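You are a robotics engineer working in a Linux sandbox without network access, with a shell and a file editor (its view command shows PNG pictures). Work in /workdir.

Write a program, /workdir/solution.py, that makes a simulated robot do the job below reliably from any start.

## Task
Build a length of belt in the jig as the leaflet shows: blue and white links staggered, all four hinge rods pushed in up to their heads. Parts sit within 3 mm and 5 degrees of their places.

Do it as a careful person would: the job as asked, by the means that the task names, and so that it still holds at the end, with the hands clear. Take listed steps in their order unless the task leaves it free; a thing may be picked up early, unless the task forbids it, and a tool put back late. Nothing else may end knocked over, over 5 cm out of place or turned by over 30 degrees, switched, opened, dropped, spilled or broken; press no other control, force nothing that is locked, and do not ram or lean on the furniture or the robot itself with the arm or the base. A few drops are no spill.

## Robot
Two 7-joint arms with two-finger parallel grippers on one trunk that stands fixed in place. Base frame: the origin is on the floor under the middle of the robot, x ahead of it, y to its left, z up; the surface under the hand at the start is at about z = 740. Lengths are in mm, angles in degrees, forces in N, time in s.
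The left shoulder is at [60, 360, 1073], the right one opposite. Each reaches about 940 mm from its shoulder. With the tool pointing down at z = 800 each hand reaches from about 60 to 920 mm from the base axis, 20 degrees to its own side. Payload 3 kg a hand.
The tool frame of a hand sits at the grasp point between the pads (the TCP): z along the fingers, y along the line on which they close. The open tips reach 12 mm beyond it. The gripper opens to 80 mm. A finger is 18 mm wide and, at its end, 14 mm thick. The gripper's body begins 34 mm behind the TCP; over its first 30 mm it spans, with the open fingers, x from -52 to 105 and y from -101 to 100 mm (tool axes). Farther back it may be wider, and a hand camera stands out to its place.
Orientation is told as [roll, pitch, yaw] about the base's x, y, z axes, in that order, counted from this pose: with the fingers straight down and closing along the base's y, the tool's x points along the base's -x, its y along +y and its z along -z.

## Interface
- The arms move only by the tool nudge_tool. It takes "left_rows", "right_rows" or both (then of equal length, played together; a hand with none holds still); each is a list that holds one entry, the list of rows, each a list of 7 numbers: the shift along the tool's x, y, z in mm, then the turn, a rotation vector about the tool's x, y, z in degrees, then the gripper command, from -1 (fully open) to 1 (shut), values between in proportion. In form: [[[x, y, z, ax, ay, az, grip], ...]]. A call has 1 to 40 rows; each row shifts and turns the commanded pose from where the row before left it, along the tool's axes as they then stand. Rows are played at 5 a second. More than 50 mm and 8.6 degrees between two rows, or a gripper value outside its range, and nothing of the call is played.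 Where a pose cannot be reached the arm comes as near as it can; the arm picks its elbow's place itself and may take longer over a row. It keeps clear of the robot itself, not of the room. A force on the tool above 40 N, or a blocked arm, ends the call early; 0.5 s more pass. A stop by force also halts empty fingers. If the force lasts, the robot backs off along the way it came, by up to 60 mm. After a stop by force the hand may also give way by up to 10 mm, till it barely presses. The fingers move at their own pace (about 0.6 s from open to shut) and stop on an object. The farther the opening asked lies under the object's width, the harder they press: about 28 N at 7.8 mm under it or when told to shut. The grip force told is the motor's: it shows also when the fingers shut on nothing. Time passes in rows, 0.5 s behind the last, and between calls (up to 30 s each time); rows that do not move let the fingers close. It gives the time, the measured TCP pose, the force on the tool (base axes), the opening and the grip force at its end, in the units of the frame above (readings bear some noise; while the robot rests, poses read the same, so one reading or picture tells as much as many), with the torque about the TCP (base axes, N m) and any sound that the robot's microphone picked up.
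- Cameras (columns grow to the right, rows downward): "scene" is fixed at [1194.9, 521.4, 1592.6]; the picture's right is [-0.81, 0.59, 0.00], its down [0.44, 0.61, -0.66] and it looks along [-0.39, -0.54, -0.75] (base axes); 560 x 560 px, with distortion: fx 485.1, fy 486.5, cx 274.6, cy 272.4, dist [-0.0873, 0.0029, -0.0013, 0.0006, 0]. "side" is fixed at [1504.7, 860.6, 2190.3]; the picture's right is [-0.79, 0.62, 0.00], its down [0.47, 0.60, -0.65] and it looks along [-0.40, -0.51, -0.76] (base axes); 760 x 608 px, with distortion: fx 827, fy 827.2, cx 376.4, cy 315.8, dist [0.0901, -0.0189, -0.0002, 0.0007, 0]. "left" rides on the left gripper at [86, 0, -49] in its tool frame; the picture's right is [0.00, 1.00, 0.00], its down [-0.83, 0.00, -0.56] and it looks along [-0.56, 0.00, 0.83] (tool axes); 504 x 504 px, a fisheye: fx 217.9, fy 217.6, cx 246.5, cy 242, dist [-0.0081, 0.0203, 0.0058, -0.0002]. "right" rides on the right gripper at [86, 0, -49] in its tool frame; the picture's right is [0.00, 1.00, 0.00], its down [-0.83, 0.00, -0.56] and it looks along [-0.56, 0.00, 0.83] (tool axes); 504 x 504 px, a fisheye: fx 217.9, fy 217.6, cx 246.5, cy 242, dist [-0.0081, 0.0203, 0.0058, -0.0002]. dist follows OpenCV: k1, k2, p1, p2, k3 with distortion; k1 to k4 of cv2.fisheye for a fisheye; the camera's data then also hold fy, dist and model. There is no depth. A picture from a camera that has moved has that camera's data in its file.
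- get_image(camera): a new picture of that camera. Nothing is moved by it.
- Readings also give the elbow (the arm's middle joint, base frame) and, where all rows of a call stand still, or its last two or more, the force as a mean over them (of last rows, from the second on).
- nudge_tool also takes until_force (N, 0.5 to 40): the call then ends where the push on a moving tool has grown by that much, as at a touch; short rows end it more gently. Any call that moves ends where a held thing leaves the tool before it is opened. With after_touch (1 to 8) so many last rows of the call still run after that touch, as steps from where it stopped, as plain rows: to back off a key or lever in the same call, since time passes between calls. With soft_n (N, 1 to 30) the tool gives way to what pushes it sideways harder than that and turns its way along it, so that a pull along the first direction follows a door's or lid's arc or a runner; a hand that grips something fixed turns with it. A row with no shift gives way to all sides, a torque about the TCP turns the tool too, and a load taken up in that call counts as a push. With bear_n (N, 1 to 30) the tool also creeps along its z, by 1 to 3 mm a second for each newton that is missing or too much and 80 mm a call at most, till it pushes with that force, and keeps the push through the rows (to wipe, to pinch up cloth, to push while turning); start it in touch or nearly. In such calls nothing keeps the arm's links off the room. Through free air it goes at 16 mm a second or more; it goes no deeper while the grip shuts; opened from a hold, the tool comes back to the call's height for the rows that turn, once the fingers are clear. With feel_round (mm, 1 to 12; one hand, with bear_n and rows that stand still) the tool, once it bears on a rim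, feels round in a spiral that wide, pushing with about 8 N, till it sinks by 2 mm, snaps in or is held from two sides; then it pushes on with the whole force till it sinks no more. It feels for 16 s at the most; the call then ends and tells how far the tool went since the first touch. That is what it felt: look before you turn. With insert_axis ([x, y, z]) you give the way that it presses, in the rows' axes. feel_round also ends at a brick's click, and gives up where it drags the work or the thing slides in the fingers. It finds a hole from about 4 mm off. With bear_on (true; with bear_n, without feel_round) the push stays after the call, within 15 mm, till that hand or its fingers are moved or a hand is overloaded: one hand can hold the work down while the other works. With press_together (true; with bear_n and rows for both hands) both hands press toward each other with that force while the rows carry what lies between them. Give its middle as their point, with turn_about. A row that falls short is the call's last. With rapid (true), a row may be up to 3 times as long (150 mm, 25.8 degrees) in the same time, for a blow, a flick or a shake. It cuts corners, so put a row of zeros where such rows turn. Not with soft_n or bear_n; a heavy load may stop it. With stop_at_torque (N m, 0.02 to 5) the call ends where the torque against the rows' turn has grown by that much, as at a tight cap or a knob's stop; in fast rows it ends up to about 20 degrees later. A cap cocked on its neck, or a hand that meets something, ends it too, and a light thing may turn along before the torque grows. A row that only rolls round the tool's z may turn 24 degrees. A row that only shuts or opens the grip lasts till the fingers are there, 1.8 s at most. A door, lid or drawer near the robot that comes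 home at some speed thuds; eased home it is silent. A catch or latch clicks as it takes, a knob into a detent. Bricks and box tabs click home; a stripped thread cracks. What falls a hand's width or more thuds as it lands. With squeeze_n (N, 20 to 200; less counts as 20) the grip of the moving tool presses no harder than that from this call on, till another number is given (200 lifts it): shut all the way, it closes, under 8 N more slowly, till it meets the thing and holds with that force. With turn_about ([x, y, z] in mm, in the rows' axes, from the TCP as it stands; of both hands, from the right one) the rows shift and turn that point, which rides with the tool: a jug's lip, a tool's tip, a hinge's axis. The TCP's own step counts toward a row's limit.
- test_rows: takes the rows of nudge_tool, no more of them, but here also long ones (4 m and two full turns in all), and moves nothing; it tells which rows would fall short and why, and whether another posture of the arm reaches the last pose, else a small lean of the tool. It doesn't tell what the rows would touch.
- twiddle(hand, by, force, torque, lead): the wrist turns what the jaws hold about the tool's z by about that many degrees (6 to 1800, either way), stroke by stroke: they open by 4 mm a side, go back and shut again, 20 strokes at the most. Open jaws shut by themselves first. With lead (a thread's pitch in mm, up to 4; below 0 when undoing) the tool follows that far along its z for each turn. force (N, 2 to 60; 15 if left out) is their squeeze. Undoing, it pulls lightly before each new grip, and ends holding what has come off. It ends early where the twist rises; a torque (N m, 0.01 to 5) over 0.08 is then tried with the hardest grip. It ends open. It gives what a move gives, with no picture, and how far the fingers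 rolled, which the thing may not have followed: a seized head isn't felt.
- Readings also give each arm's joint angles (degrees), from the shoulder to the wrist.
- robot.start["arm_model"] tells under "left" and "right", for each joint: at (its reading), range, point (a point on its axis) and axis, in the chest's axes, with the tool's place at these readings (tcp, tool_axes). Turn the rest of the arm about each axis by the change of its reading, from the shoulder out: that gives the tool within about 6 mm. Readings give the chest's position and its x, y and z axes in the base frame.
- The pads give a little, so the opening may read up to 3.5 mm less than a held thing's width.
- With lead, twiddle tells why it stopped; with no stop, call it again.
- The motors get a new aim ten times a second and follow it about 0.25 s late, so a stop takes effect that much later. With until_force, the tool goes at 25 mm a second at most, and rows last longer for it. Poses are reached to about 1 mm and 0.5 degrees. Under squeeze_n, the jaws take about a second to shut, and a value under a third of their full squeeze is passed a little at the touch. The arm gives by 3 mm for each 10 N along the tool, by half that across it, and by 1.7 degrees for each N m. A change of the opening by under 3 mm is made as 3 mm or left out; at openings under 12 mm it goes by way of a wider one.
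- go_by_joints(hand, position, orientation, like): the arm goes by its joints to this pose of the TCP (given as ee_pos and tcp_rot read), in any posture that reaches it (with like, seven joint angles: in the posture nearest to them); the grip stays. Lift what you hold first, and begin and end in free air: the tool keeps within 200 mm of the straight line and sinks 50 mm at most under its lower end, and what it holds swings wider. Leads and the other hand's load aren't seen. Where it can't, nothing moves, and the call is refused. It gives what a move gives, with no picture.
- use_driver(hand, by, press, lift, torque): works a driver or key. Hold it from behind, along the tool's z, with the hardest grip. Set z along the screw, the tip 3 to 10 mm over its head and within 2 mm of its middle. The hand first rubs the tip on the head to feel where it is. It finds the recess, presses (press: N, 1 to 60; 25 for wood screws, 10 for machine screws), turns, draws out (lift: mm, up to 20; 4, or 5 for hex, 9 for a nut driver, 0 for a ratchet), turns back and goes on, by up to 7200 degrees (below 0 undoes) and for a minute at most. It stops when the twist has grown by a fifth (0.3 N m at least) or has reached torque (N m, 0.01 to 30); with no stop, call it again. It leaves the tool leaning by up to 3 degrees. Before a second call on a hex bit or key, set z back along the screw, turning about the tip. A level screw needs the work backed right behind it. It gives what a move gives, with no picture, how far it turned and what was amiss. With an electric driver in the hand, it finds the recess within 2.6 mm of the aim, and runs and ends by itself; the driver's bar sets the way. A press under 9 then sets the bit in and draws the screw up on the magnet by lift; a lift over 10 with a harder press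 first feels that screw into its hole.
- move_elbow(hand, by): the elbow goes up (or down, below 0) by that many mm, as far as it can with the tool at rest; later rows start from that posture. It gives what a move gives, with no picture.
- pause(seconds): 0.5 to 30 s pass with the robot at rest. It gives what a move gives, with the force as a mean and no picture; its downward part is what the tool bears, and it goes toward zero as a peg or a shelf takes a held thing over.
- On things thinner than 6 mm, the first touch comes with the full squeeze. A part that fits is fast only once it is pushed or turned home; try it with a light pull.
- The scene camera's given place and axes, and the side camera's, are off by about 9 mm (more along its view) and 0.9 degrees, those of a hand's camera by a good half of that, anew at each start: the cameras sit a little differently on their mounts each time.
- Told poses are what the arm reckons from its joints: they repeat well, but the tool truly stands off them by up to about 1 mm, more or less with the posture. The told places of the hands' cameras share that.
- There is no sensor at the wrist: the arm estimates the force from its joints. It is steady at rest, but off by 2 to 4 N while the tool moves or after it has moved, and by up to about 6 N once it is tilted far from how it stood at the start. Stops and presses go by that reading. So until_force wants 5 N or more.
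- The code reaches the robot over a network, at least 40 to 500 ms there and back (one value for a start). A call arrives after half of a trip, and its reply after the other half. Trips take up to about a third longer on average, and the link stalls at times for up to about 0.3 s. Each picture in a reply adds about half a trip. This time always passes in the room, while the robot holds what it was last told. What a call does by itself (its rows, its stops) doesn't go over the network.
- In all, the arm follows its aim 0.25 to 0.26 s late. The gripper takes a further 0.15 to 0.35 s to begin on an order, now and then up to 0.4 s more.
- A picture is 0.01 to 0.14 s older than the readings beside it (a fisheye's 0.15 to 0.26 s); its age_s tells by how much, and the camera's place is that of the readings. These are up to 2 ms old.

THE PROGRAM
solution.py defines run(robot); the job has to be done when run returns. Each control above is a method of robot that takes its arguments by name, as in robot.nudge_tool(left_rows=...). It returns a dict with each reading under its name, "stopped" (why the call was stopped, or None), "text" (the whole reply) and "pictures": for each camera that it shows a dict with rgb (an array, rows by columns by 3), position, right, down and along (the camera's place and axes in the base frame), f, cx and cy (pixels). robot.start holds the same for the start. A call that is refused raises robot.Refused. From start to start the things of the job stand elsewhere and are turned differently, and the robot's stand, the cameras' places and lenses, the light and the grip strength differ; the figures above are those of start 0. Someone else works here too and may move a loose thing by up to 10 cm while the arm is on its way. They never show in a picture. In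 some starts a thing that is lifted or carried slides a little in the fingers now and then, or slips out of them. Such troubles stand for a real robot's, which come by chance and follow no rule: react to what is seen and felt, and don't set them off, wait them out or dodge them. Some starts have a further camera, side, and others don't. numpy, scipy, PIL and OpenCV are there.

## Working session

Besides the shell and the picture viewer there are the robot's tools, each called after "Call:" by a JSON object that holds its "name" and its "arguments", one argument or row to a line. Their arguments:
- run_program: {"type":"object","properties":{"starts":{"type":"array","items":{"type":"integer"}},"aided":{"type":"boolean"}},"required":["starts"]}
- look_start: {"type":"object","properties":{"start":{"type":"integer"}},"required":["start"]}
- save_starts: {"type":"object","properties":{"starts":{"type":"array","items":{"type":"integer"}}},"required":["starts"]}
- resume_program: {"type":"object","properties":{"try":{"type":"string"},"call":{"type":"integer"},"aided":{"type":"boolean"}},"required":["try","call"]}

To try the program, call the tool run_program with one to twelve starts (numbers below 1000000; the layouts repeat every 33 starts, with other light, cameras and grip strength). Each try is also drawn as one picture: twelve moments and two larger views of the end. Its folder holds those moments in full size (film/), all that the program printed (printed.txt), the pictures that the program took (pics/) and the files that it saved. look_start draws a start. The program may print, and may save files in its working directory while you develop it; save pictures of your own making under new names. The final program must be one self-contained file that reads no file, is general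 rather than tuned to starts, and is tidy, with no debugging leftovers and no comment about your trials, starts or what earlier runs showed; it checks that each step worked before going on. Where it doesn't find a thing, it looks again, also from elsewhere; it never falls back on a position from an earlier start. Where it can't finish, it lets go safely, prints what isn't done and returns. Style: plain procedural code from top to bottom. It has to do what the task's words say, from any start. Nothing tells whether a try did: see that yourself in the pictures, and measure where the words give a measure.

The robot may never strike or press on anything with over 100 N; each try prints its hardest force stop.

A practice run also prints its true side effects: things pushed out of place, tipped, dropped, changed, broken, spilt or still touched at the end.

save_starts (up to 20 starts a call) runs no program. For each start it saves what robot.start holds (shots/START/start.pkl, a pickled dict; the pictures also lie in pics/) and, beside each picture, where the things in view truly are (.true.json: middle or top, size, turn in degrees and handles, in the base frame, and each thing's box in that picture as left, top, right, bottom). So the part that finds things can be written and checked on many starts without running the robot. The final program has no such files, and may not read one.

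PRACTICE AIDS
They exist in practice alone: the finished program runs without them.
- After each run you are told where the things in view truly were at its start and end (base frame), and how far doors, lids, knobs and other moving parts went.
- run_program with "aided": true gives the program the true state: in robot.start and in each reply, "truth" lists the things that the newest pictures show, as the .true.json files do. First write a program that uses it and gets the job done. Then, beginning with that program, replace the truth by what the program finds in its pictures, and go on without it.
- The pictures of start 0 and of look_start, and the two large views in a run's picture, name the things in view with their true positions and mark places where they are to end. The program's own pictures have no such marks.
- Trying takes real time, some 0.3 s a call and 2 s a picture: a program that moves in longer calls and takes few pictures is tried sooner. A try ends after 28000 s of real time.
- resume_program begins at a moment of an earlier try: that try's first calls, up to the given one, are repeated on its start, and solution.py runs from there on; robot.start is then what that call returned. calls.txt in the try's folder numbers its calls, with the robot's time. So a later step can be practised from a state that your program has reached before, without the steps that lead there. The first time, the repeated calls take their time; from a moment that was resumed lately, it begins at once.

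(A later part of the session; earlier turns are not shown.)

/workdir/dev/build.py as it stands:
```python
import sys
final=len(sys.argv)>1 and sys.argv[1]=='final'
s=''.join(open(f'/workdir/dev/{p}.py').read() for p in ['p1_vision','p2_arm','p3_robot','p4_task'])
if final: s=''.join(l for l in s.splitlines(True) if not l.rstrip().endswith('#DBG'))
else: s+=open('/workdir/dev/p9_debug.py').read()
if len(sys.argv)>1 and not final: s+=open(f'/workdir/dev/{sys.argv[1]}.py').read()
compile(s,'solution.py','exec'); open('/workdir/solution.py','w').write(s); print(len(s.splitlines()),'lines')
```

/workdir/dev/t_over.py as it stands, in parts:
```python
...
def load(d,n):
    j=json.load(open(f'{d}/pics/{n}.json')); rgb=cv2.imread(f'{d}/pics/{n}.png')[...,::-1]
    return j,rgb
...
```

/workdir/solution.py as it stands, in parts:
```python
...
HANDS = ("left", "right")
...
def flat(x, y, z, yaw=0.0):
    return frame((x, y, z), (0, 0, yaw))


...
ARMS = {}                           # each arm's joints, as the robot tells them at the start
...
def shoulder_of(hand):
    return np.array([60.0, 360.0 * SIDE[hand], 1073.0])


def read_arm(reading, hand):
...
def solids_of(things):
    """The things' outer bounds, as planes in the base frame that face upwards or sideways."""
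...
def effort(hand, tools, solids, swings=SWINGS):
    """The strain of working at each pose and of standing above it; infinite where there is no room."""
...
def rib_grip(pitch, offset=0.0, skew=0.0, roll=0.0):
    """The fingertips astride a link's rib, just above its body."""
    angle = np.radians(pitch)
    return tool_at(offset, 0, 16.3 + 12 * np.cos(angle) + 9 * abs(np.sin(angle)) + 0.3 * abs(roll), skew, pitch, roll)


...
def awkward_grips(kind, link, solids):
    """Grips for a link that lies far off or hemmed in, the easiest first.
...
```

Call:
{"name": "run_program", "arguments": {
  "starts": [528,529,530,532,534,535,537,538,540,542,543,545]
}}

```text
start 528: the program ran to its end; ended at 794 s after 532 calls; force stops 0; side effects: none; picture: runs/036_start528/film.png
truly, at the start (base frame, mm): long belt link middle [831.0, -352.0, 754.0], turned -167.0 degrees; short belt link middle [868.0, -91.0, 754.0], turned -85.0 degrees; long belt link middle [516.0, -155.0, 754.0], turned 93.0 degrees; short belt link middle [682.0, -300.0, 754.0], turned -15.0 degrees; long belt link middle [554.0, -281.0, 754.0], turned 85.0 degrees; short belt link middle [436.0, -287.0, 754.0], turned 163.0 degrees; long belt link middle [573.0, 137.0, 754.0], turned 70.0 degrees; short belt link middle [819.0, 58.0, 754.0], turned -166.0 degrees; hinge rod middle [753.0, 377.0, 759.0], turned 129.0 degrees; hinge rod middle [727.0, 356.0, 759.0], turned 129.0 degrees; hinge rod middle [701.0, 334.0, 759.0], turned 129.0 degrees; hinge rod middle [675.0, 312.0, 759.0], turned 129.0 degrees; rod rest middle [718.0, 340.0, 750.0], turned 129.0 degrees; belt leaflet middle [350.0, -8.0, 873.0], turned 94.0 degrees
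truly, at the end (base frame, mm): long belt link middle [603.0, -6.0, 784.0], turned -89.0 degrees; short belt link middle [680.0, -81.0, 784.0], turned -90.0 degrees; long belt link middle [679.0, -6.0, 784.0], turned -90.0 degrees; short belt link middle [718.0, 19.0, 784.0], turned -90.0 degrees; long belt link middle [642.0, -56.0, 784.0], turned 90.0 degrees; short belt link middle [641.0, 19.0, 784.0], turned -90.0 degrees; long belt link middle [718.0, -56.0, 784.0], turned -90.0 degrees; short belt link middle [603.0, -81.0, 784.0], turned -90.0 degrees; hinge rod middle [622.0, -23.0, 776.0], turned 90.0 degrees; hinge rod middle [698.0, -23.0, 776.0], turned 90.0 degrees; hinge rod middle [660.0, -23.0, 776.0], turned 90.0 degrees; hinge rod middle [584.0, -23.0, 776.0], turned 91.0 degrees

start 529: the program ran to its end; ended at 804 s after 471 calls; force stops 0; side effects: none; picture: runs/036_start529/film.png
truly, at the start (base frame, mm): long belt link middle [691.0, 233.0, 754.0], turned -169.0 degrees; short belt link middle [425.0, 306.0, 754.0], turned 48.0 degrees; long belt link middle [434.0, 214.0, 754.0], turned -177.0 degrees; short belt link middle [730.0, 359.0, 754.0], turned 62.0 degrees; long belt link middle [586.0, 366.0, 754.0], turned 173.0 degrees; short belt link middle [809.0, 52.0, 754.0], turned -87.0 degrees; long belt link middle [337.0, -236.0, 754.0], turned -138.0 degrees; short belt link middle [435.0, -107.0, 754.0], turned -105.0 degrees; hinge rod middle [678.0, -298.0, 759.0], turned -82.0 degrees; hinge rod middle [712.0, -293.0, 759.0], turned -82.0 degrees; hinge rod middle [746.0, -288.0, 759.0], turned -82.0 degrees; hinge rod middle [779.0, -283.0, 759.0], turned -82.0 degrees; rod rest middle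 [728.0, -284.0, 750.0], turned -82.0 degrees; belt leaflet middle [954.0, -95.0, 873.0], turned -91.0 degrees
truly, at the end (base frame, mm): long belt link middle [659.0, 56.0, 784.0], turned 91.0 degrees; short belt link middle [659.0, -19.0, 784.0], turned 90.0 degrees; long belt link middle [697.0, 6.0, 784.0], turned -89.0 degrees; short belt link middle [620.0, 81.0, 784.0], turned -90.0 degrees; long belt link middle [583.0, 56.0, 784.0], turned 90.0 degrees; short belt link middle [696.0, 81.0, 784.0], turned -90.0 degrees; long belt link middle [621.0, 6.0, 784.0], turned -89.0 degrees; short belt link middle [583.0, -19.0, 784.0], turned -90.0 degrees; hinge rod middle [602.0, 23.0, 776.0], turned -90.0 degrees; hinge rod middle [640.0, 23.0, 776.0], turned -90.0 degrees; hinge rod middle [678.0, 23.0, 776.0], turned -89.0 degrees; hinge rod middle [716.0, 23.0, 776.0], turned -89.0 degrees

start 530: the program ran to its end; ended at 811 s after 542 calls; force stops 0; side effects: none; picture: runs/036_start530/film.png
truly, at the start (base frame, mm): long belt link middle [848.0, -312.0, 754.0], turned -173.0 degrees; short belt link middle [694.0, -385.0, 754.0], turned -46.0 degrees; long belt link middle [679.0, -204.0, 754.0], turned 113.0 degrees; short belt link middle [824.0, -73.0, 754.0], turned 38.0 degrees; long belt link middle [537.0, -255.0, 754.0], turned 84.0 degrees; short belt link middle [587.0, -373.0, 754.0], turned 125.0 degrees; long belt link middle [428.0, 286.0, 754.0], turned -32.0 degrees; short belt link middle [579.0, 96.0, 754.0], turned 91.0 degrees; hinge rod middle [729.0, 329.0, 759.0], turned 98.0 degrees; hinge rod middle [695.0, 324.0, 759.0], turned 98.0 degrees; hinge rod middle [661.0, 320.0, 759.0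], turned 98.0 degrees; hinge rod middle [628.0, 315.0, 759.0], turned 98.0 degrees; rod rest middle [679.0, 316.0, 750.0], turned 98.0 degrees; belt leaflet middle [377.0, -50.0, 873.0], turned 86.0 degrees
truly, at the end (base frame, mm): long belt link middle [641.0, -56.0, 784.0], turned -90.0 degrees; short belt link middle [641.0, 19.0, 784.0], turned -90.0 degrees; long belt link middle [718.0, -56.0, 784.0], turned 90.0 degrees; short belt link middle [603.0, -81.0, 784.0], turned -90.0 degrees; long belt link middle [603.0, -6.0, 784.0], turned 91.0 degrees; short belt link middle [680.0, -81.0, 784.0], turned -90.0 degrees; long belt link middle [680.0, -6.0, 784.0], turned -90.0 degrees; short belt link middle [717.0, 19.0, 784.0], turned 91.0 degrees; hinge rod middle [584.0, -23.0, 776.0], turned 91.0 degrees; hinge rod middle [622.0, -23.0, 776.0], turned 90.0 degrees; hinge rod middle [660.0, -23.0, 776.0], turned 90.0 degrees; hinge rod middle [698.0, -23.0, 776.0], turned 91.0 degrees; rod rest middle [679.0, 316.0, 750.0], turned 98.0 degrees

start 532: the program ran to its end; ended at 737 s after 497 calls; force stops 0; side effects: none; picture: runs/036_start532/film.png
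truly, at the start (base frame, mm): long belt link middle [399.0, 76.0, 754.0], turned 80.0 degrees; short belt link middle [393.0, 203.0, 754.0], turned 168.0 degrees; long belt link middle [449.0, 398.0, 754.0], turned 14.0 degrees; short belt link middle [494.0, 316.0, 754.0], turned 174.0 degrees; long belt link middle [707.0, 258.0, 754.0], turned -114.0 degrees; short belt link middle [599.0, 252.0, 754.0], turned 63.0 degrees; long belt link middle [630.0, -134.0, 754.0], turned 167.0 degrees; short belt link middle [499.0, -69.0, 754.0], turned 171.0 degrees; hinge rod middle [510.0, -275.0, 759.0], turned -100.0 degrees; hinge rod middle [543.0, -281.0, 759.0], turned -100.0 degrees; hinge rod middle [577.0, -286.0, 759.0], turned -100.0 degrees; hinge rod middle [610.0, -292.0, 759.0], turned -100.0 degrees; rod rest middle [561.0, -278.0, 750.0], turned -100.0 degrees
truly, at the end (base frame, mm): long belt link middle [533.0, 106.0, 784.0], turned 90.0 degrees; short belt link middle [609.0, 31.0, 784.0], turned 90.0 degrees; long belt link middle [647.0, 56.0, 784.0], turned 90.0 degrees; short belt link middle [647.0, 131.0, 784.0], turned -90.0 degrees; long belt link middle [609.0, 106.0, 784.0], turned 90.0 degrees; short belt link middle [571.0, 131.0, 784.0], turned -90.0 degrees; long belt link middle [572.0, 56.0, 784.0], turned 90.0 degrees; short belt link middle [533.0, 31.0, 784.0], turned -89.0 degrees; hinge rod middle [666.0, 73.0, 776.0], turned -90.0 degrees; hinge rod middle [590.0, 73.0, 776.0], turned -90.0 degrees; hinge rod middle [552.0, 73.0, 776.0], turned -90.0 degrees; hinge rod middle [628.0, 73.0, 776.0], turned -90.0 degrees; rod rest middle [561.0, -278.0, 750.0], turned -100.0 degrees

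start 534: the program ran to its end; ended at 948 s after 543 calls; force stops 0; side effects: none; picture: runs/036_start534/film.png
truly, at the start (base frame, mm): long belt link middle [637.0, 211.0, 754.0], turned -88.0 degrees; short belt link middle [601.0, 419.0, 754.0], turned -45.0 degrees; long belt link middle [429.0, 139.0, 754.0], turned -101.0 degrees; short belt link middle [760.0, 368.0, 754.0], turned 43.0 degrees; long belt link middle [640.0, 315.0, 754.0], turned 13.0 degrees; short belt link middle [513.0, 361.0, 754.0], turned 65.0 degrees; long belt link middle [513.0, -94.0, 754.0], turned 116.0 degrees; short belt link middle [643.0, -119.0, 754.0], turned -59.0 degrees; hinge rod middle [615.0, -310.0, 759.0], turned -85.0 degrees; hinge rod middle [649.0, -307.0, 759.0], turned -85.0 degrees; hinge rod middle [683.0, -304.0, 759.0], turned -85.0 degrees; hinge rod middle [717.0, -301.0, 759.0], turned -85.0 degrees; rod rest middle [665.0, -299.0, 750.0], turned -85.0 degrees
truly, at the end (base frame, mm): long belt link middle [697.0, 6.0, 784.0], turned -90.0 degrees; short belt link middle [621.0, 81.0, 784.0], turned -90.0 degrees; long belt link middle [621.0, 6.0, 784.0], turned -90.0 degrees; short belt link middle [659.0, -19.0, 784.0], turned -90.0 degrees; long belt link middle [659.0, 56.0, 784.0], turned -90.0 degrees; short belt link middle [697.0, 81.0, 784.0], turned -90.0 degrees; long belt link middle [583.0, 56.0, 784.0], turned 90.0 degrees; short belt link middle [583.0, -19.0, 784.0], turned -89.0 degrees; hinge rod middle [602.0, 23.0, 776.0], turned -89.0 degrees; hinge rod middle [640.0, 23.0, 776.0], turned -90.0 degrees; hinge rod middle [678.0, 23.0, 776.0], turned -90.0 degrees; hinge rod middle [717.0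, 23.0, 776.0], turned -90.0 degrees; rod rest middle [665.0, -299.0, 750.0], turned -85.0 degrees

start 535: the program ran to its end; ended at 619 s after 367 calls; force stops 0; side effects: none; picture: runs/036_start535/film.png
truly, at the start (base frame, mm): long belt link middle [865.0, -240.0, 754.0], turned -107.0 degrees; short belt link middle [741.0, -291.0, 754.0], turned -109.0 degrees; long belt link middle [646.0, -221.0, 754.0], turned -101.0 degrees; short belt link middle [872.0, -5.0, 754.0], turned -101.0 degrees; long belt link middle [461.0, -341.0, 754.0], turned -120.0 degrees; short belt link middle [701.0, -459.0, 754.0], turned -59.0 degrees; long belt link middle [640.0, 144.0, 754.0], turned 101.0 degrees; short belt link middle [380.0, 259.0, 754.0], turned -41.0 degrees; hinge rod middle [731.0, 342.0, 759.0], turned 117.0 degrees; hinge rod middle [701.0, 327.0, 759.0], turned 117.0 degrees; hinge rod middle [670.0, 312.0, 759.0], turned 117.0 degrees; hinge rod middle [640.0, 296.0, 759.0], turned 117.0 degrees; rod rest middle [688.0, 314.0, 750.0], turned 117.0 degrees; belt leaflet middle [393.0, -30.0, 873.0], turned 107.0 degrees
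truly, at the end (base frame, mm): long belt link middle [865.0, -240.0, 754.0], turned -107.0 degrees; short belt link middle [679.0, -80.0, 784.0], turned -90.0 degrees; long belt link middle [717.0, -55.0, 784.0], turned -90.0 degrees; short belt link middle [926.0, -36.0, 754.0], turned -99.0 degrees; long belt link middle [641.0, -55.0, 784.0], turned -90.0 degrees; short belt link middle [717.0, 20.0, 784.0], turned -90.0 degrees; long belt link middle [679.0, -5.0, 784.0], turned 90.0 degrees; short belt link middle [641.0, 20.0, 784.0], turned -90.0 degrees; hinge rod middle [731.0, 342.0, 759.0], turned 117.0 degrees; hinge rod middle [701.0, 327.0, 759.0], turned 117.0 degrees; hinge rod middle [670.0, 312.0, 759.0], turned 117.0 degrees; hinge rod middle [640.0, 296.0, 759.0], turned 117.0 degrees
Not done: the white link of row 4 is not in its place.
Not done: the blue link of row 4 is not in its place.
Not done: the rod behind row 1 is not pushed home.
Not done: the rod behind row 2 is not pushed home.
Not done: the rod behind row 3 is not pushed home.
Not done: the rod behind row 4 is not pushed home.

start 537: the program ran to its end; ended at 815 s after 503 calls; force stops 0; side effects: none; picture: runs/036_start537/film.png
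truly, at the start (base frame, mm): long belt link middle [846.0, -3.0, 754.0], turned 50.0 degrees; short belt link middle [589.0, -275.0, 754.0], turned 149.0 degrees; long belt link middle [733.0, -126.0, 754.0], turned 105.0 degrees; short belt link middle [496.0, -190.0, 754.0], turned 116.0 degrees; long belt link middle [608.0, -180.0, 754.0], turned 167.0 degrees; short belt link middle [801.0, -278.0, 754.0], turned -139.0 degrees; long belt link middle [674.0, 218.0, 754.0], turned 16.0 degrees; short belt link middle [571.0, 268.0, 754.0], turned -4.0 degrees; hinge rod middle [790.0, 407.0, 759.0], turned 63.0 degrees; hinge rod middle [759.0, 423.0, 759.0], turned 63.0 degrees; hinge rod middle [729.0, 438.0, 759.0], turned 63.0 degrees; hinge rod middle [699.0, 453.0, 759.0], turned 63.0 degrees; rod rest middle [741.0, 425.0, 750.0], turned 63.0 degrees; belt leaflet middle [377.0, 105.0, 873.0], turned 89.0 degrees
truly, at the end (base frame, mm): long belt link middle [679.0, 94.0, 784.0], turned 91.0 degrees; short belt link middle [679.0, 19.0, 784.0], turned -90.0 degrees; long belt link middle [641.0, 44.0, 784.0], turned 90.0 degrees; short belt link middle [603.0, 19.0, 784.0], turned 90.0 degrees; long belt link middle [603.0, 94.0, 784.0], turned 90.0 degrees; short belt link middle [641.0, 119.0, 784.0], turned -90.0 degrees; long belt link middle [718.0, 45.0, 784.0], turned -90.0 degrees; short belt link middle [717.0, 119.0, 784.0], turned 90.0 degrees; hinge rod middle [584.0, 77.0, 776.0], turned 90.0 degrees; hinge rod middle [622.0, 77.0, 776.0], turned 90.0 degrees; hinge rod middle [660.0, 77.0, 776.0], turned 90.0 degrees; hinge rod middle [698.0, 77.0, 776.0], turned 90.0 degrees

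start 538: the program ran to its end; ended at 702 s after 444 calls; force stops 0; side effects: none; picture: runs/036_start538/film.png
truly, at the start (base frame, mm): long belt link middle [415.0, 127.0, 754.0], turned 45.0 degrees; short belt link middle [883.0, 333.0, 754.0], turned 0.0 degrees; long belt link middle [568.0, 222.0, 754.0], turned -90.0 degrees; short belt link middle [714.0, 408.0, 754.0], turned 75.0 degrees; long belt link middle [696.0, 245.0, 754.0], turned -149.0 degrees; short belt link middle [590.0, 331.0, 754.0], turned 114.0 degrees; long belt link middle [778.0, -382.0, 754.0], turned -169.0 degrees; short belt link middle [484.0, -105.0, 754.0], turned -147.0 degrees; hinge rod middle [476.0, -363.0, 759.0], turned -53.0 degrees; hinge rod middle [503.0, -342.0, 759.0], turned -53.0 degrees; hinge rod middle [530.0, -321.0, 759.0], turned -53.0 degrees; hinge rod middle [557.0, -301.0, 759.0], turned -53.0 degrees; rod rest middle [513.0, -327.0, 750.0], turned -53.0 degrees; belt leaflet middle [872.0, -64.0, 873.0], turned -99.0 degrees
truly, at the end (base frame, mm): long belt link middle [583.0, 56.0, 784.0], turned 90.0 degrees; short belt link middle [697.0, 81.0, 784.0], turned -90.0 degrees; long belt link middle [621.0, 6.0, 784.0], turned -90.0 degrees; short belt link middle [659.0, -19.0, 784.0], turned -89.0 degrees; long belt link middle [659.0, 56.0, 784.0], turned 90.0 degrees; short belt link middle [583.0, -19.0, 784.0], turned 91.0 degrees; long belt link middle [697.0, 6.0, 784.0], turned -90.0 degrees; short belt link middle [621.0, 81.0, 784.0], turned 90.0 degrees; hinge rod middle [602.0, 23.0, 776.0], turned -89.0 degrees; hinge rod middle [640.0, 23.0, 776.0], turned -90.0 degrees; hinge rod middle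 [678.0, 23.0, 776.0], turned -90.0 degrees; hinge rod middle [716.0, 23.0, 776.0], turned -90.0 degrees; rod rest middle [513.0, -327.0, 750.0], turned -53.0 degrees

start 540: the program ran to its end; ended at 776 s after 497 calls; force stops 0; side effects: none; picture: runs/036_start540/film.png
truly, at the start (base frame, mm): long belt link middle [442.0, -52.0, 754.0], turned -102.0 degrees; short belt link middle [408.0, 322.0, 754.0], turned -72.0 degrees; long belt link middle [590.0, 242.0, 754.0], turned -96.0 degrees; short belt link middle [568.0, 407.0, 754.0], turned -56.0 degrees; long belt link middle [741.0, 205.0, 754.0], turned 157.0 degrees; short belt link middle [411.0, 59.0, 754.0], turned 169.0 degrees; long belt link middle [644.0, -129.0, 754.0], turned 89.0 degrees; short belt link middle [782.0, -37.0, 754.0], turned -31.0 degrees; hinge rod middle [487.0, -295.0, 759.0], turned -112.0 degrees; hinge rod middle [518.0, -308.0, 759.0], turned -112.0 degrees; hinge rod middle [550.0, -321.0, 759.0], turned -112.0 degrees; hinge rod middle [581.0, -334.0, 759.0], turned -112.0 degrees; rod rest middle [536.0, -309.0, 750.0], turned -112.0 degrees; belt leaflet middle [950.0, 41.0, 873.0], turned -87.0 degrees
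truly, at the end (base frame, mm): long belt link middle [660.0, 56.0, 784.0], turned -90.0 degrees; short belt link middle [660.0, -19.0, 784.0], turned -90.0 degrees; long belt link middle [622.0, 6.0, 784.0], turned -90.0 degrees; short belt link middle [621.0, 81.0, 784.0], turned -90.0 degrees; long belt link middle [697.0, 6.0, 784.0], turned 90.0 degrees; short belt link middle [584.0, -19.0, 784.0], turned 90.0 degrees; long belt link middle [583.0, 56.0, 784.0], turned 91.0 degrees; short belt link middle [697.0, 81.0, 784.0], turned 90.0 degrees; hinge rod middle [716.0, 23.0, 776.0], turned -90.0 degrees; hinge rod middle [678.0, 23.0, 776.0], turned -90.0 degrees; hinge rod middle [641.0, 23.0, 776.0], turned -90.0 degrees; hinge rod middle [603.0, 23.0, 776.0], turned -90.0 degrees; rod rest middle [536.0, -309.0, 750.0], turned -112.0 degrees

start 542: the program ran to its end; ended at 703 s after 478 calls; force stops 0; side effects: none; picture: runs/036_start542/film.png
truly, at the start (base frame, mm): long belt link middle [430.0, 105.0, 754.0], turned 47.0 degrees; short belt link middle [655.0, 446.0, 754.0], turned -136.0 degrees; long belt link middle [666.0, 314.0, 754.0], turned -72.0 degrees; short belt link middle [735.0, 186.0, 754.0], turned -156.0 degrees; long belt link middle [498.0, 241.0, 754.0], turned -65.0 degrees; short belt link middle [757.0, 266.0, 754.0], turned 92.0 degrees; long belt link middle [701.0, -147.0, 754.0], turned -70.0 degrees; short belt link middle [462.0, -68.0, 754.0], turned 4.0 degrees; hinge rod middle [444.0, -259.0, 759.0], turned -69.0 degrees; hinge rod middle [476.0, -247.0, 759.0], turned -69.0 degrees; hinge rod middle [508.0, -235.0, 759.0], turned -69.0 degrees; hinge rod middle [539.0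, -222.0, 759.0], turned -69.0 degrees; rod rest middle [490.0, -235.0, 750.0], turned -69.0 degrees
truly, at the end (base frame, mm): long belt link middle [583.0, 56.0, 784.0], turned 90.0 degrees; short belt link middle [659.0, -19.0, 784.0], turned 90.0 degrees; long belt link middle [621.0, 6.0, 784.0], turned -90.0 degrees; short belt link middle [621.0, 81.0, 784.0], turned 90.0 degrees; long belt link middle [697.0, 6.0, 784.0], turned -89.0 degrees; short belt link middle [697.0, 81.0, 784.0], turned 90.0 degrees; long belt link middle [659.0, 56.0, 784.0], turned -90.0 degrees; short belt link middle [583.0, -19.0, 784.0], turned -90.0 degrees; hinge rod middle [602.0, 23.0, 776.0], turned -90.0 degrees; hinge rod middle [640.0, 23.0, 776.0], turned -90.0 degrees; hinge rod middle [678.0, 23.0, 776.0], turned -90.0 degrees; hinge rod middle [716.0, 23.0, 776.0], turned -90.0 degrees; rod rest middle [490.0, -235.0, 750.0], turned -69.0 degrees

start 543: the program ran to its end; ended at 886 s after 474 calls; force stops 0; side effects: none; picture: runs/036_start543/film.png
truly, at the start (base frame, mm): long belt link middle [600.0, 360.0, 754.0], turned -47.0 degrees; short belt link middle [826.0, 306.0, 754.0], turned 115.0 degrees; long belt link middle [571.0, 115.0, 754.0], turned -44.0 degrees; short belt link middle [638.0, 262.0, 754.0], turned 99.0 degrees; long belt link middle [380.0, 23.0, 754.0], turned 178.0 degrees; short belt link middle [412.0, 121.0, 754.0], turned 70.0 degrees; long belt link middle [414.0, -118.0, 754.0], turned 55.0 degrees; short belt link middle [655.0, -307.0, 754.0], turned 148.0 degrees; hinge rod middle [390.0, -342.0, 759.0], turned -76.0 degrees; hinge rod middle [423.0, -334.0, 759.0], turned -76.0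 degrees; hinge rod middle [456.0, -325.0, 759.0], turned -76.0 degrees; hinge rod middle [489.0, -317.0, 759.0], turned -76.0 degrees; rod rest middle [438.0, -324.0, 750.0], turned -76.0 degrees; belt leaflet middle [847.0, 20.0, 873.0], turned -104.0 degrees
truly, at the end (base frame, mm): long belt link middle [571.0, -44.0, 784.0], turned -91.0 degrees; short belt link middle [647.0, 31.0, 784.0], turned 90.0 degrees; long belt link middle [647.0, -44.0, 784.0], turned -90.0 degrees; short belt link middle [608.0, -69.0, 784.0], turned 89.0 degrees; long belt link middle [533.0, 6.0, 784.0], turned -90.0 degrees; short belt link middle [533.0, -69.0, 784.0], turned 90.0 degrees; long belt link middle [609.0, 6.0, 784.0], turned 89.0 degrees; short belt link middle [571.0, 31.0, 784.0], turned 90.0 degrees; hinge rod middle [666.0, -27.0, 776.0], turned -90.0 degrees; hinge rod middle [628.0, -27.0, 776.0], turned -91.0 degrees; hinge rod middle [552.0, -27.0, 776.0], turned -90.0 degrees; hinge rod middle [590.0, -27.0, 776.0], turned -90.0 degrees; rod rest middle [438.0, -324.0, 750.0], turned -76.0 degrees

start 545: the program ran to its end; ended at 992 s after 577 calls; force stops 0; side effects: none; picture: runs/036_start545/film.png
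truly, at the start (base frame, mm): long belt link middle [860.0, -87.0, 754.0], turned -99.0 degrees; short belt link middle [759.0, -481.0, 754.0], turned -151.0 degrees; long belt link middle [899.0, -267.0, 754.0], turned -71.0 degrees; short belt link middle [622.0, -446.0, 754.0], turned -151.0 degrees; long belt link middle [683.0, -328.0, 754.0], turned 54.0 degrees; short belt link middle [556.0, -525.0, 754.0], turned -2.0 degrees; long belt link middle [764.0, 43.0, 754.0], turned -48.0 degrees; short belt link middle [566.0, 140.0, 754.0], turned -96.0 degrees; hinge rod middle [752.0, 203.0, 759.0], turned 78.0 degrees; hinge rod middle [719.0, 210.0, 759.0], turned 78.0 degrees; hinge rod middle [686.0, 217.0, 759.0], turned 78.0 degrees; hinge rod middle [653.0, 224.0, 759.0], turned 78.0 degrees; belt leaflet middle [397.0, -198.0, 873.0], turned 92.0 degrees; rod rest middle [701.0, 208.0, 750.0], turned 78.0 degrees
truly, at the end (base frame, mm): long belt link middle [603.0, -106.0, 784.0], turned -89.0 degrees; short belt link middle [679.0, -181.0, 784.0], turned -90.0 degrees; long belt link middle [679.0, -106.0, 784.0], turned 90.0 degrees; short belt link middle [717.0, -81.0, 784.0], turned -90.0 degrees; long belt link middle [717.0, -156.0, 784.0], turned 90.0 degrees; short belt link middle [603.0, -181.0, 784.0], turned 90.0 degrees; long belt link middle [641.0, -156.0, 784.0], turned -90.0 degrees; short belt link middle [641.0, -81.0, 784.0], turned -90.0 degrees; hinge rod middle [584.0, -123.0, 776.0], turned 90.0 degrees; hinge rod middle [622.0, -123.0, 776.0], turned 90.0 degrees; hinge rod middle [660.0, -122.0, 776.0], turned 90.0 degrees; hinge rod middle [698.0, -122.0, 776.0], turned 90.0 degrees; belt leaflet middle [397.0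, -198.0, 873.0], turned 92.0 degrees
```

View /workdir/runs/036_start535/film.png

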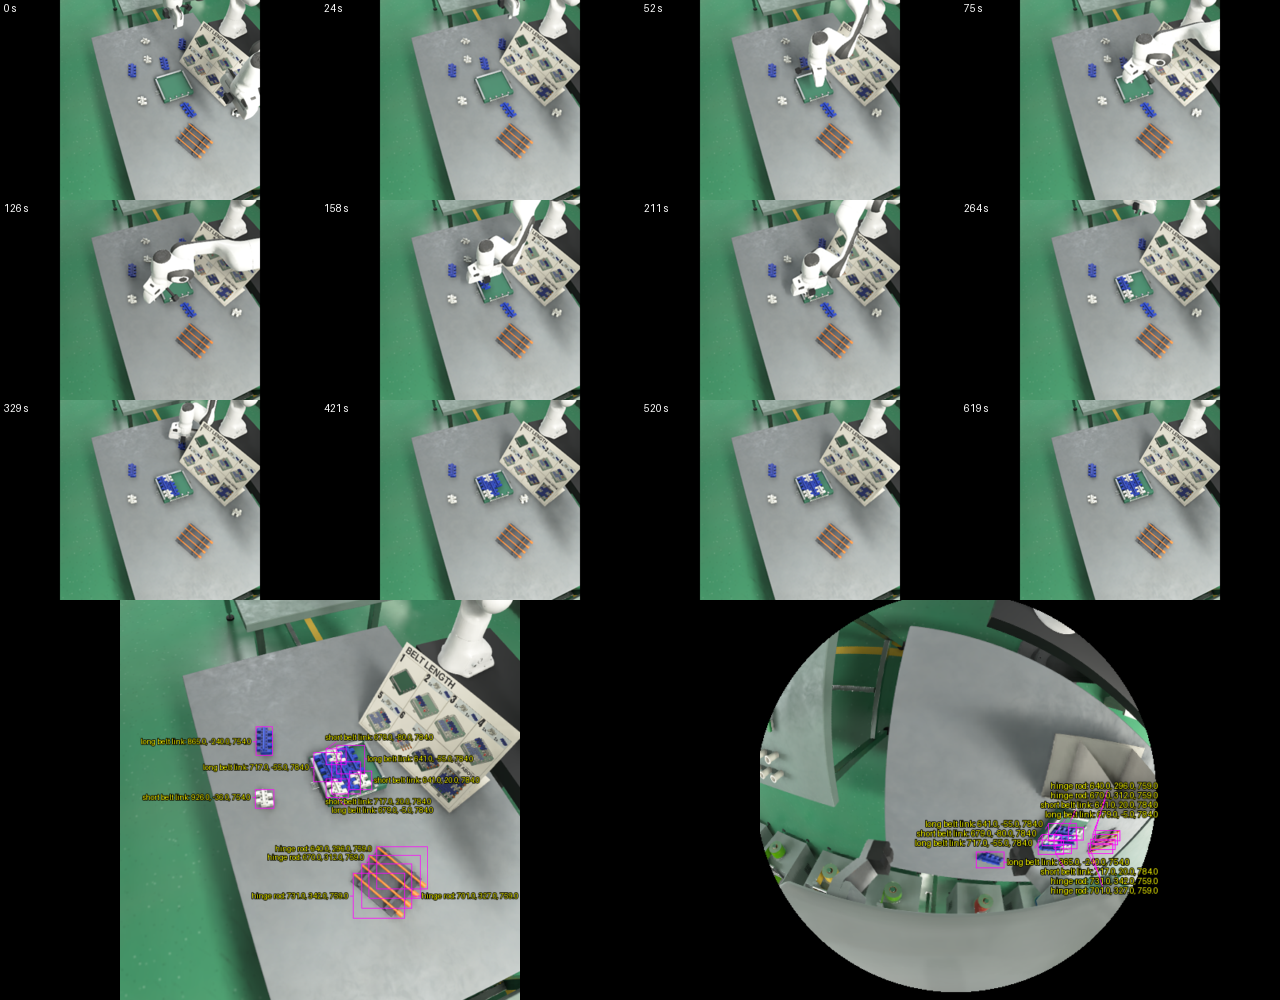

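```bash
cd /workdir/runs/036_start535; ls; ls pics | head -150 | tr '\n' ' '; grep -n get_image calls.txt | tr '\n' ';'
```

```text
calls.txt
film
film.png
pics
printed.txt
solution.py
000_left.json 000_left.png 000_right.json 000_right.png 000_scene.json 000_scene.png 000_side.json 000_side.png 008_left.json 008_left.png 013_left.json 013_left.png 023_right.json 023_right.png 028_right.json 028_right.png 033_right.json 033_right.png 038_right.json 038_right.png 043_right.json 043_right.png 055_left.json 055_left.png 060_left.json 060_left.png 065_left.json 065_left.png 070_left.json 070_left.png 076_left.json 076_left.png 087_right.json 087_right.png 097_right.json 097_right.png 107_right.json 107_right.png 114_right.json 114_right.png 120_right.json 120_right.png 129_right.json 129_right.png 139_right.json 139_right.png 145_right.json 145_right.png 149_right.json 149_right.png 158_right.json 158_right.png 168_right.json 168_right.png 179_right.json 179_right.png 189_left.json 189_left.png 199_left.json 199_left.png 204_left.json 204_left.png 215_left.json 215_left.png 224_right.json 224_right.png 235_right.json 235_right.png 245_right.json 245_right.png 255_right.json 255_right.png 262_right.json 262_right.png 272_right.json 272_right.png 286_left.json 286_left.png 294_left.json 294_left.png 304_left.json 304_left.png 309_left.json 309_left.png 313_left.json 313_left.png 318_left.json 318_left.png 326_right.json 326_right.png 331_right.json 331_right.png 339_left.json 339_left.png 343_left.json 343_left.png 352_right.json 352_right.png 356_right.json 356_right.png 364_left.json 364_left.png 369_left.json 369_left.png 377_right.json 377_right.png 381_right.json 381_right.png 390_left.json 390_left.png 394_left.json 394_left.png 402_right.json 402_right.png 407_right.json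 407_right.png 7:7 8.5 s get_image;11:11 14.1 s get_image;19:19 25.4 s get_image;23:23 31.0 s get_image;27:27 41.1 s get_image;31:31 47.2 s get_image;35:35 53.3 s get_image;44:44 69.3 s get_image;48:48 75.4 s get_image;52:52 81.5 s get_image;56:56 113.9 s get_image;61:61 122.5 s get_image;70:70 138.8 s get_image;78:78 151.2 s get_image;87:87 161.6 s get_image;93:93 171.7 s get_image;98:98 180.4 s get_image;106:106 193.6 s get_image;115:115 204.0 s get_image;120:120 213.0 s get_image;124:124 221.1 s get_image;132:132 233.2 s get_image;141:141 243.6 s get_image;151:151 258.2 s get_image;160:160 274.9 s get_image;169:169 288.0 s get_image;174:174 293.8 s get_image;184:184 308.6 s get_image;192:192 322.3 s get_image;202:202 339.1 s get_image;211:211 349.6 s get_image;221:221 364.2 s get_image;226:226 385.9 s get_image;235:235 402.1 s get_image;248:248 427.2 s get_image;256:256 440.6 s get_image;265:265 451.0 s get_image;270:270 459.9 s get_image;274:274 466.9 s get_image;278:278 474.9 s get_image;286:286 488.2 s get_image;290:290 494.1 s get_image;298:298 507.1 s get_image;302:302 514.9 s get_image;310:310 527.3 s get_image;314:314 533.1 s get_image;322:322 546.1 s get_image;326:326 553.7 s get_image;334:334 566.3 s get_image;338:338 572.2 s get_image;346:346 585.5 s get_image;350:350 593.0 s get_image;358:358 606.3 s get_image;362:362 612.2 s get_image;
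```

```bash
cd /workdir/dev; python3 build.py >/dev/null; cp ../solution.py /tmp/dbg.py; python3 build.py final; cat > t_reach.py <<'E'
import sys,pickle,glob,time,numpy as np
src=open('/tmp/dbg.py').read(); g={'__name__':'offline'}; exec(src,g)
globals().update({k:v for k,v in g.items() if not k.startswith('__')})
start,calls=pickle.load(open('/workdir/runs/032_start427/calls.pkl','rb')); ARMS.update({h:read_arm(start,h) for h in HANDS})
solids=solids_of([('jig',flat(660,-30,770,90)),('leaflet',flat(490,-5,740,107))])
sh=shoulder_of('right')
for kind in ('white','blue'):
  for rel in (0,30,60,90):
    best=None
    for d in range(860,960,8):
        p=sh[:2]+d*np.array([np.cos(.3),np.sin(.3)])
        if awkward_grips(kind,flat(*p,740,17+rel),solids): best=d
        else: break
    print(kind,rel,best)
for pitch in (30,37,42,46):
    gr=rib_grip(pitch,-37)
    ds=np.arange(860,960,2); P=np.array([flat(*(sh[:2]+d*np.array([np.cos(.3),np.sin(.3)])),743,17.2) for d in ds])
    e=effort('right',P@gr,solids); print(pitch,ds[e<np.inf].max() if (e<np.inf).any() else None, e[e<np.inf][-1:], gr[:3,2].round(2))
E
python3 t_reach.py; python3 - <<'E'
import pickle,numpy as np
L=pickle.load(open('/workdir/dev/layouts.pkl','rb')); print(type(L), len(L)); k=list(L)[0] if isinstance(L,dict) else 0; print(L[k])
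E
```

```text
1680 lines
white 0 892
white 30 892
white 60 884
white 90 876
blue 0 916
blue 30 908
blue 60 900
blue 90 876
30 None [] [-0.5   0.   -0.87]
37 None [] [-0.6  0.  -0.8]
42 None [] [-0.67  0.   -0.74]
46 None [] [-0.72  0.   -0.69]
<class 'dict'> 33
(array([[-3.49921765e-03, -9.99993832e-01,  3.00983059e-04,
         6.55465581e+02],
       [ 9.99978033e-01, -3.49746771e-03,  5.63035157e-03,
        -3.14991128e+01],
       [-5.62926417e-03,  3.20678273e-04,  9.99984104e-01,
         7.66460794e+02],
       [ 0.00000000e+00,  0.00000000e+00,  0.00000000e+00,
         1.00000000e+00]]), array([[-7.32449953e-02, -9.97313978e-01,  0.00000000e+00,
         4.37467062e+02],
       [ 9.97313978e-01, -7.32449953e-02,  0.00000000e+00,
         3.66149493e+00],
       [ 0.00000000e+00,  0.00000000e+00,  1.00000000e+00,
         7.40000000e+02],
       [ 0.00000000e+00,  0.00000000e+00,  0.00000000e+00,
         1.00000000e+00]]))
```

```bash
cd /workdir/dev; cat > t_reach.py <<'E'
import sys,pickle,glob,time,numpy as np
src=open('/tmp/dbg.py').read(); g={'__name__':'offline'}; exec(src,g)
globals().update({k:v for k,v in g.items() if not k.startswith('__')})
start,calls=pickle.load(open('/workdir/runs/032_start427/calls.pkl','rb')); ARMS.update({h:read_arm(start,h) for h in HANDS})
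solids=solids_of([('jig',flat(660,-30,770,90)),('leaflet',flat(490,-5,740,107))])
sh=shoulder_of('right')
for pitch in (22,30,37,42,46):
    gr=rib_grip(pitch,37)
    ds=np.arange(860,960,2); P=np.array([flat(*(sh[:2]+d*np.array([np.cos(.1),np.sin(.1)])),743,185.7) for d in ds])
    e=effort('right',P@gr,solids); print(pitch,ds[e<np.inf].max() if (e<np.inf).any() else None, e[e<np.inf][-1:], gr[:3,2].round(2))
E
python3 t_reach.py; sed -n 1,40p t_mock.py; python3 - <<'E'
import glob,json,numpy as np
for s in range(33):
    th={}
    for f in glob.glob(f'/workdir/shots/{s}/pics/*.true.json'):
        for t in json.load(open(f))['things']: th[(t['name'],tuple(t['centre']))]=t
    d=sorted([(round(min(np.hypot(c[0]-60,c[1]-y) for y in(360,-360))),n[0]) for (n,c) in th if 'link' in n],reverse=True)
    print(s,d[:4])
E
```

```text
22 898 [90.55254411] [-0.37  0.   -0.93]
30 914 [105.86874892] [-0.5   0.   -0.87]
37 922 [96.09473644] [-0.6  0.  -0.8]
42 926 [103.13183177] [-0.67  0.   -0.74]
46 926 [107.49005426] [-0.72  0.   -0.69]
from t_plan import *
for p in ('p3_robot','p4_task'): exec(open(p+'.py').read())
np.set_printoptions(precision=0,suppress=True,linewidth=220)
LOGS=[]; V=True
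def log(cell,hand,*a): LOGS.append(a)
def mark(*a): pass
def keep(*a): pass
def rows_ik(h,Ts,q):
    q=np.array(q,float); Q=[]; M=[]
    for T in Ts:
        for it in range(12):
            now,P,A=chain(h,q[None]); e=np.r_[T[:3,3]-now[0,:3,3],300*Rotation.from_matrix(T[:3,:3]@now[0,:3,:3].T).as_rotvec()]
            if norm(e)<.2: break
            J=np.hstack([np.cross(A[0],now[0,:3,3]-P[0]),300*A[0]]).T
            q=np.clip(q+np.degrees(J.T@np.linalg.solve(J@J.T+30*np.eye(6),e)),*ARMS[h].limits)
        Q.append(q.copy()); M.append(norm(e))
    return np.array(Q),np.array(M)
class Mock:
    class Refused(Exception): pass
    def __init__(s,n):
        s.start=pickle.load(open(f'/workdir/shots/{n}/start.pkl','rb')); s.r={k:v for k,v in s.start.items() if k!='pictures'}; s.r.update(stopped=None,text='')
        s.T={h:toolpose(s.r,h) for h in HANDS}; s.held=0; s.n=0; s.worst=(-99,); s.bad=[]; s.cell=None; s.t=0
    def set(s,h,T,q):
        s.T[h]=T; s.r=dict(s.r); s.r[h+'_ee_pos']=list(T[:3,3]); s.r[h+'_tcp_rot']=list(Rotation.from_matrix((T@DOWN)[:3,:3]).as_euler('xyz',degrees=True)); s.r[h+'_joint angles']=list(q); return s.r
    def check(s,h,Q,what):
        tools,joints,axes=chain(h,Q); j,al,ac,rad=ARM_BALLS.T; axes[:,::2]*=-SIDE[h]
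        P=np.hstack([joints[:,j]+al[:,None]*axes[:,j]+ac[:,None]*axes[:,j+1],HAND_POINTS@tools[:,:3,:3].transpose(0,2,1)+tools[:,None,:3,3]])
        D=np.r_[rad,np.zeros(len(HAND_POINTS))]-room_at(s.hard,P); l=D.max()+2; what=what+str(D.max(0).argmax())
        if l>0 and V: print('   !!',what,round(l),h,'from',s.T[h][:3,3],Q[0],'->',chain(h,Q)[0][-1][:3,3],Q[-1],'\n      ',[x for x in LOGS if x[0].startswith('PLAN')][-1:],[x for x in LOGS if x[0]=='travel'][-1])
        if l>s.worst[0]: s.worst=(round(l,1),what,s.T[h][:3,3].round())
    def nudge_tool(s,**k):
        h='left' if 'left_rows' in k else 'right'; T=s.T[h]; Ts=[]
        for r in k[h+'_rows'][0]:
            assert norm(r[:3])<=50 and norm(r[3:6])<=8.6; T=T@frame(r[:3],r[3:6]); Ts.append(T)
        q,m=rows_ik(h,Ts,s.r[h+'_joint angles']); s.check(h,q,'rows'); s.t+=.7+.2*len(Ts)
        if m.max()>2 and V: print('   miss',m,q[0],q[-1],[x for x in LOGS if x[0].startswith('PLAN')][-1:],LOGS[-1])
        if m.max()>2: s.bad.append(('rows miss',round(m.max()),T[:3,3].round()))
        s.set(h,T,q[-1]); s.r[h+'_opening']=max((1-r[6])*40,s.held); return s.r
    def go_by_joints(s,hand,position,orientation,like):
        T=frame(position); T[:3,:3]=Rotation.from_euler('xyz',orientation,degrees=True).as_matrix(); T=T@DOWN; s.n+=1
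0 [(853, 's'), (816, 's'), (771, 'l'), (626, 's')]
1 [(810, 's'), (670, 's'), (644, 'l'), (526, 'l')]
2 [(816, 's'), (789, 'l'), (638, 'l'), (634, 's')]
3 [(816, 's'), (812, 'l'), (721, 's'), (638, 's')]
4 [(655, 'l'), (613, 'l'), (550, 's'), (527, 's')]
5 [(733, 's'), (717, 'l'), (658, 'l'), (626, 's')]
6 [(700, 's'), (631, 's'), (596, 'l'), (582, 'l')]
7 [(886, 's'), (814, 'l'), (684, 's'), (649, 's')]
8 [(778, 's'), (725, 's'), (723, 'l'), (648, 'l')]
9 [(863, 'l'), (746, 's'), (713, 'l'), (629, 'l')]
10 [(823, 's'), (718, 'l'), (656, 's'), (646, 'l')]
11 [(675, 'l'), (598, 's'), (538, 'l'), (491, 's')]
12 [(791, 's'), (698, 'l'), (628, 'l'), (543, 'l')]
13 [(715, 's'), (677, 'l'), (650, 's'), (630, 'l')]
14 [(703, 's'), (697, 's'), (675, 'l'), (608, 'l')]
15 [(768, 's'), (597, 's'), (586, 's'), (567, 'l')]
16 [(875, 's'), (815, 's'), (765, 'l'), (743, 's')]
17 [(845, 'l'), (844, 'l'), (772, 'l'), (709, 's')]
18 [(833, 'l'), (796, 's'), (623, 'l'), (608, 's')]
19 [(831, 's'), (759, 's'), (710, 'l'), (679, 'l')]
20 [(775, 'l'), (693, 's'), (690, 's'), (604, 'l')]
21 [(795, 'l'), (641, 'l'), (635, 's'), (538, 's')]
22 [(862, 's'), (644, 's'), (630, 'l'), (575, 's')]
23 [(840, 's'), (736, 'l'), (674, 'l'), (594, 'l')]
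24 [(841, 's'), (817, 'l'), (805, 'l'), (801, 's')]
25 [(828, 's'), (781, 's'), (678, 'l'), (677, 's')]
26 [(827, 's'), (786, 's'), (753, 'l'), (687, 'l')]
27 [(881, 's'), (795, 's'), (775, 'l'), (674, 'l')]
28 [(714, 's'), (714, 's'), (701, 'l'), (669, 's')]
29 [(732, 'l'), (662, 's'), (594, 'l'), (572, 's')]
30 [(864, 'l'), (742, 's'), (657, 's'), (655, 'l')]
31 [(835, 's'), (776, 'l'), (695, 'l'), (680, 's')]
32 [(682, 'l'), (677, 's'), (543, 's'), (530, 'l')]
```

```bash
cd /workdir/runs; for d in 017_* 018_* 023_* 024_* 025_* 026_* 027_* 028_* 029_* 030_* 032_* 034_* 035_*; do [ -f $d/log.txt ] || continue; echo "$d: $(grep -m1 ' PLAN ' $d/log.txt | cut -c1-75) || $(awk '/ close /{for(i=1;i<=NF;i++) if($i=="moved" && $(i+1)>10) print $1, $6, "moved", $(i+1)} /FIND AGAIN/{print $1,"FA",$7}' $d/log.txt | head -3 | tr '\n' ';')"; done 2>/dev/null | cut -c1-190
```

```text
017_start133: 73s c52 #10 l PLAN 0 white [809.4 51.9 740.0] cost 78.27 [7.2 -13.8 54.7] 0 || 
017_start134: 87s c52 #10 r PLAN 0 blue [678.7 -203.6 740.0] cost 14.40 [0.0 0.0 0.0] 0.0 || 
017_start136: 85s c53 #10 r PLAN 0 blue [399.9 77.0 740.0] cost 12.92 [0.0 0.0 0.0] 0.00  || 461s FA white;492s FA white;
017_start138: 79s c53 #10 r PLAN 0 blue [513.6 -93.8 740.0] cost 12.79 [0.0 0.0 0.0] 0.00 || 
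017_start140: 87s c52 #10 l PLAN 0 blue [765.7 206.2 740.0] cost 28.11 [0.0 -9.0 0.0] 0.0 || 
017_start141: 67s c52 #10 r PLAN 0 blue [844.3 -3.0 740.0] cost 91.97 [0.0 -15.0 0.0] -37 || 114s FA blue;138s FA blue;
017_start142: 80s c52 #10 l PLAN 0 blue [568.3 222.4 740.0] cost 12.79 [0.0 0.0 0.0] 0.00 || 207s FA white;419s FA white;612s FA rod;
017_start144: 77s c52 #10 l PLAN 0 blue [443.2 -52.2 740.0] cost 13.08 [0.0 0.0 0.0] 0.00 || 
017_start147: 84s c52 #10 l PLAN 0 blue [570.1 115.2 740.0] cost 13.13 [0.0 0.0 0.0] 0.00 || 131s FA blue;302s FA blue;383s FA blue;
017_start148: 89s c53 #10 r PLAN 0 white [875.8 -43.4 740.0] cost 185.15 [17.7 34.1 -53.0 || 
017_start149: 69s c52 #10 r PLAN 0 blue [860.5 -86.8 740.0] cost 101.89 [-5.6 -31.7 -19.5 || 118s FA blue;668s FA rod;679s rod moved 16.39;
017_start157: 72s c53 #10 l PLAN 0 blue [531.5 -119.9 740.0] cost 66.93 [0.0 0.0 38.0] 0. || 
018_start133: 69s c52 #10 l PLAN 0 white [809.0 52.2 740.0] cost 78.27 [7.2 -13.8 54.7] 0 || 99s white moved 33.04;99s FA white;207s FA white;
018_start138: 82s c53 #10 r PLAN 0 blue [513.4 -94.2 740.0] cost 12.80 [0.0 0.0 0.0] 0.00 || 119s blue moved 13.10;119s FA blue;202s FA white;
018_start144: 73s c52 #10 l PLAN 0 blue [443.7 -52.1 740.0] cost 13.08 [0.0 0.0 0.0] 0.00 || 172s FA white;320s FA blue;419s FA blue;
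018_start157: 72s c53 #10 l PLAN 0 blue [531.8 -119.5 740.0] cost 73.06 [0.0 0.0 -55.0] 0 || 225s FA white;388s blue moved 31.70;388s FA blue;
029_start193: 73s c52 #10 l PLAN 0 blue [397.4 -62.9 740.0] cost 12.71 [0.0 0.0 0.0] 0.00 || 205s blue moved 30.48;205s FA blue;268s FA blue;
030_start119: 118s c60 #12 l PLAN 0 blue [783.3 80.7 740.0] cost 72.16 [0.0 0.0 -20.0] 37 || 222s white moved 39.78;222s FA white;
030_start303: 83s c52 #10 r PLAN 0 blue [429.7 139.7 740.0] cost 14.10 [0.0 0.0 0.0] 0.00 || 
030_start305: 78s c52 #10 r PLAN 0 blue [701.2 -371.9 740.0] cost 24.65 [0.0 -9.0 0.0] 0. || 
030_start307: 74s c52 #10 l PLAN 0 blue [568.1 222.8 740.0] cost 12.80 [0.0 0.0 0.0] 0.00 || 401s blue moved 20.99;401s FA blue;
030_start311: 83s c52 #10 r PLAN 0 blue [429.6 104.5 740.0] cost 13.61 [0.0 0.0 0.0] 0.00 || 
030_start313: 69s c52 #10 r PLAN 0 white [875.5 -43.7 740.0] cost 182.62 [17.7 34.1 -53.0 || 
030_start315: 69s c52 #10 r PLAN 0 blue [832.3 -46.3 740.0] cost 80.56 [0.0 22.0 0.0] 37. || 
030_start317: 86s c52 #10 l PLAN 0 blue [783.4 82.2 740.0] cost 72.46 [0.0 0.0 -20.0] 37. || 400s FA blue;430s FA blue;459s FA blue;
030_start318: 78s c52 #10 r PLAN 0 blue [447.3 141.2 740.0] cost 14.31 [0.0 0.0 0.0] 0.00 || 245s blue moved 24.39;245s FA blue;
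030_start32: 90s c53 #10 l PLAN 0 blue [573.0 225.2 740.0] cost 12.72 [0.0 0.0 0.0] 0.00 || 
032_start104: 77s c52 #10 l PLAN 0 blue [439.9 -3.7 740.0] cost 12.79 [0.0 0.0 0.0] 0.00  || 169s FA white;331s FA blue;
032_start106: 79s c52 #10 l PLAN 0 white [872.3 -6.4 740.0] cost 250.21 [-28.0 40.0 66.0] || 134s white moved 11.62;174s white moved 11.47;195s FA white;
032_start305: 79s c52 #10 r PLAN 0 blue [701.4 -372.4 740.0] cost 24.70 [0.0 -9.0 0.0] 0. || 
032_start307: 80s c52 #10 r PLAN 0 blue [415.1 126.9 740.0] cost 13.77 [0.0 0.0 0.0] 0.00 || 
032_start313: 72s c52 #10 r PLAN 0 white [875.8 -43.4 740.0] cost 184.65 [17.7 34.1 -53.0 || 269s blue moved 21.21;269s FA blue;
032_start318: 82s c52 #10 r PLAN 0 blue [447.1 141.7 740.0] cost 14.32 [0.0 0.0 0.0] 0.00 || 140s FA blue;
032_start32: 91s c53 #10 l PLAN 0 blue [573.3 225.2 740.0] cost 12.72 [0.0 0.0 0.0] 0.00 || 308s blue moved 30.47;308s FA blue;
032_start427: 86s c52 #10 l PLAN 0 blue [556.4 -160.3 740.0] cost 67.62 [0.0 0.0 -55.0] 0 || 161s blue moved 39.46;161s FA blue;382s FA blue;
034_start305: 307s c161 #26 r PLAN 0 blue [700.7 -260.4 740.0] cost 24.80 [0.0 -9.0 0.0]  || 147s FA blue;440s FA blue;621s FA blue;
034_start307: 154s c85 #14 l PLAN 0 blue on back [632.6 269.4 740.0] cost 36.28 [0.0 -30. || 134s FA blue;210s FA blue;338s FA blue;
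034_start311: 321s c164 #26 r PLAN 0 blue [429.7 104.4 740.0] cost 13.61 [0.0 0.0 0.0] 0. || 160s FA blue;376s white moved 34.40;376s FA white;
034_start313: 152s c85 #14 r PLAN 0 white [875.9 -43.4 740.0] cost 184.66 [17.7 34.1 -53. || 132s FA blue;181s white moved 25.59;181s FA white;
034_start318: 296s c160 #26 r PLAN 0 blue [447.2 141.3 740.0] cost 14.31 [0.0 0.0 0.0] 0. || 145s FA blue;427s FA blue;607s FA white;
034_start32: 323s c156 #26 l PLAN 0 blue [573.1 225.0 740.0] cost 12.72 [0.0 0.0 0.0] 0. || 157s FA blue;464s FA blue;
035_start305: 160s c87 #14 l PLAN 0 blue on rib [572.3 354.8 740.0] cost 30.68 [0.0 -30.0 || 138s FA blue;212s FA blue;231s blue moved 13.19;
035_start307: 294s c163 #26 r PLAN 0 blue [414.8 127.4 740.0] cost 13.77 [0.0 0.0 0.0] 0. || 145s FA blue;418s FA blue;590s FA blue;
035_start311: 81s c52 #10 r PLAN 0 blue [429.6 104.1 740.0] cost 13.61 [0.0 0.0 0.0] 0.00 || 458s FA blue;
035_start313: 285s c164 #26 r PLAN 0 white [875.6 -43.2 740.0] cost 184.45 [17.7 34.1 -53 || 138s FA blue;
```

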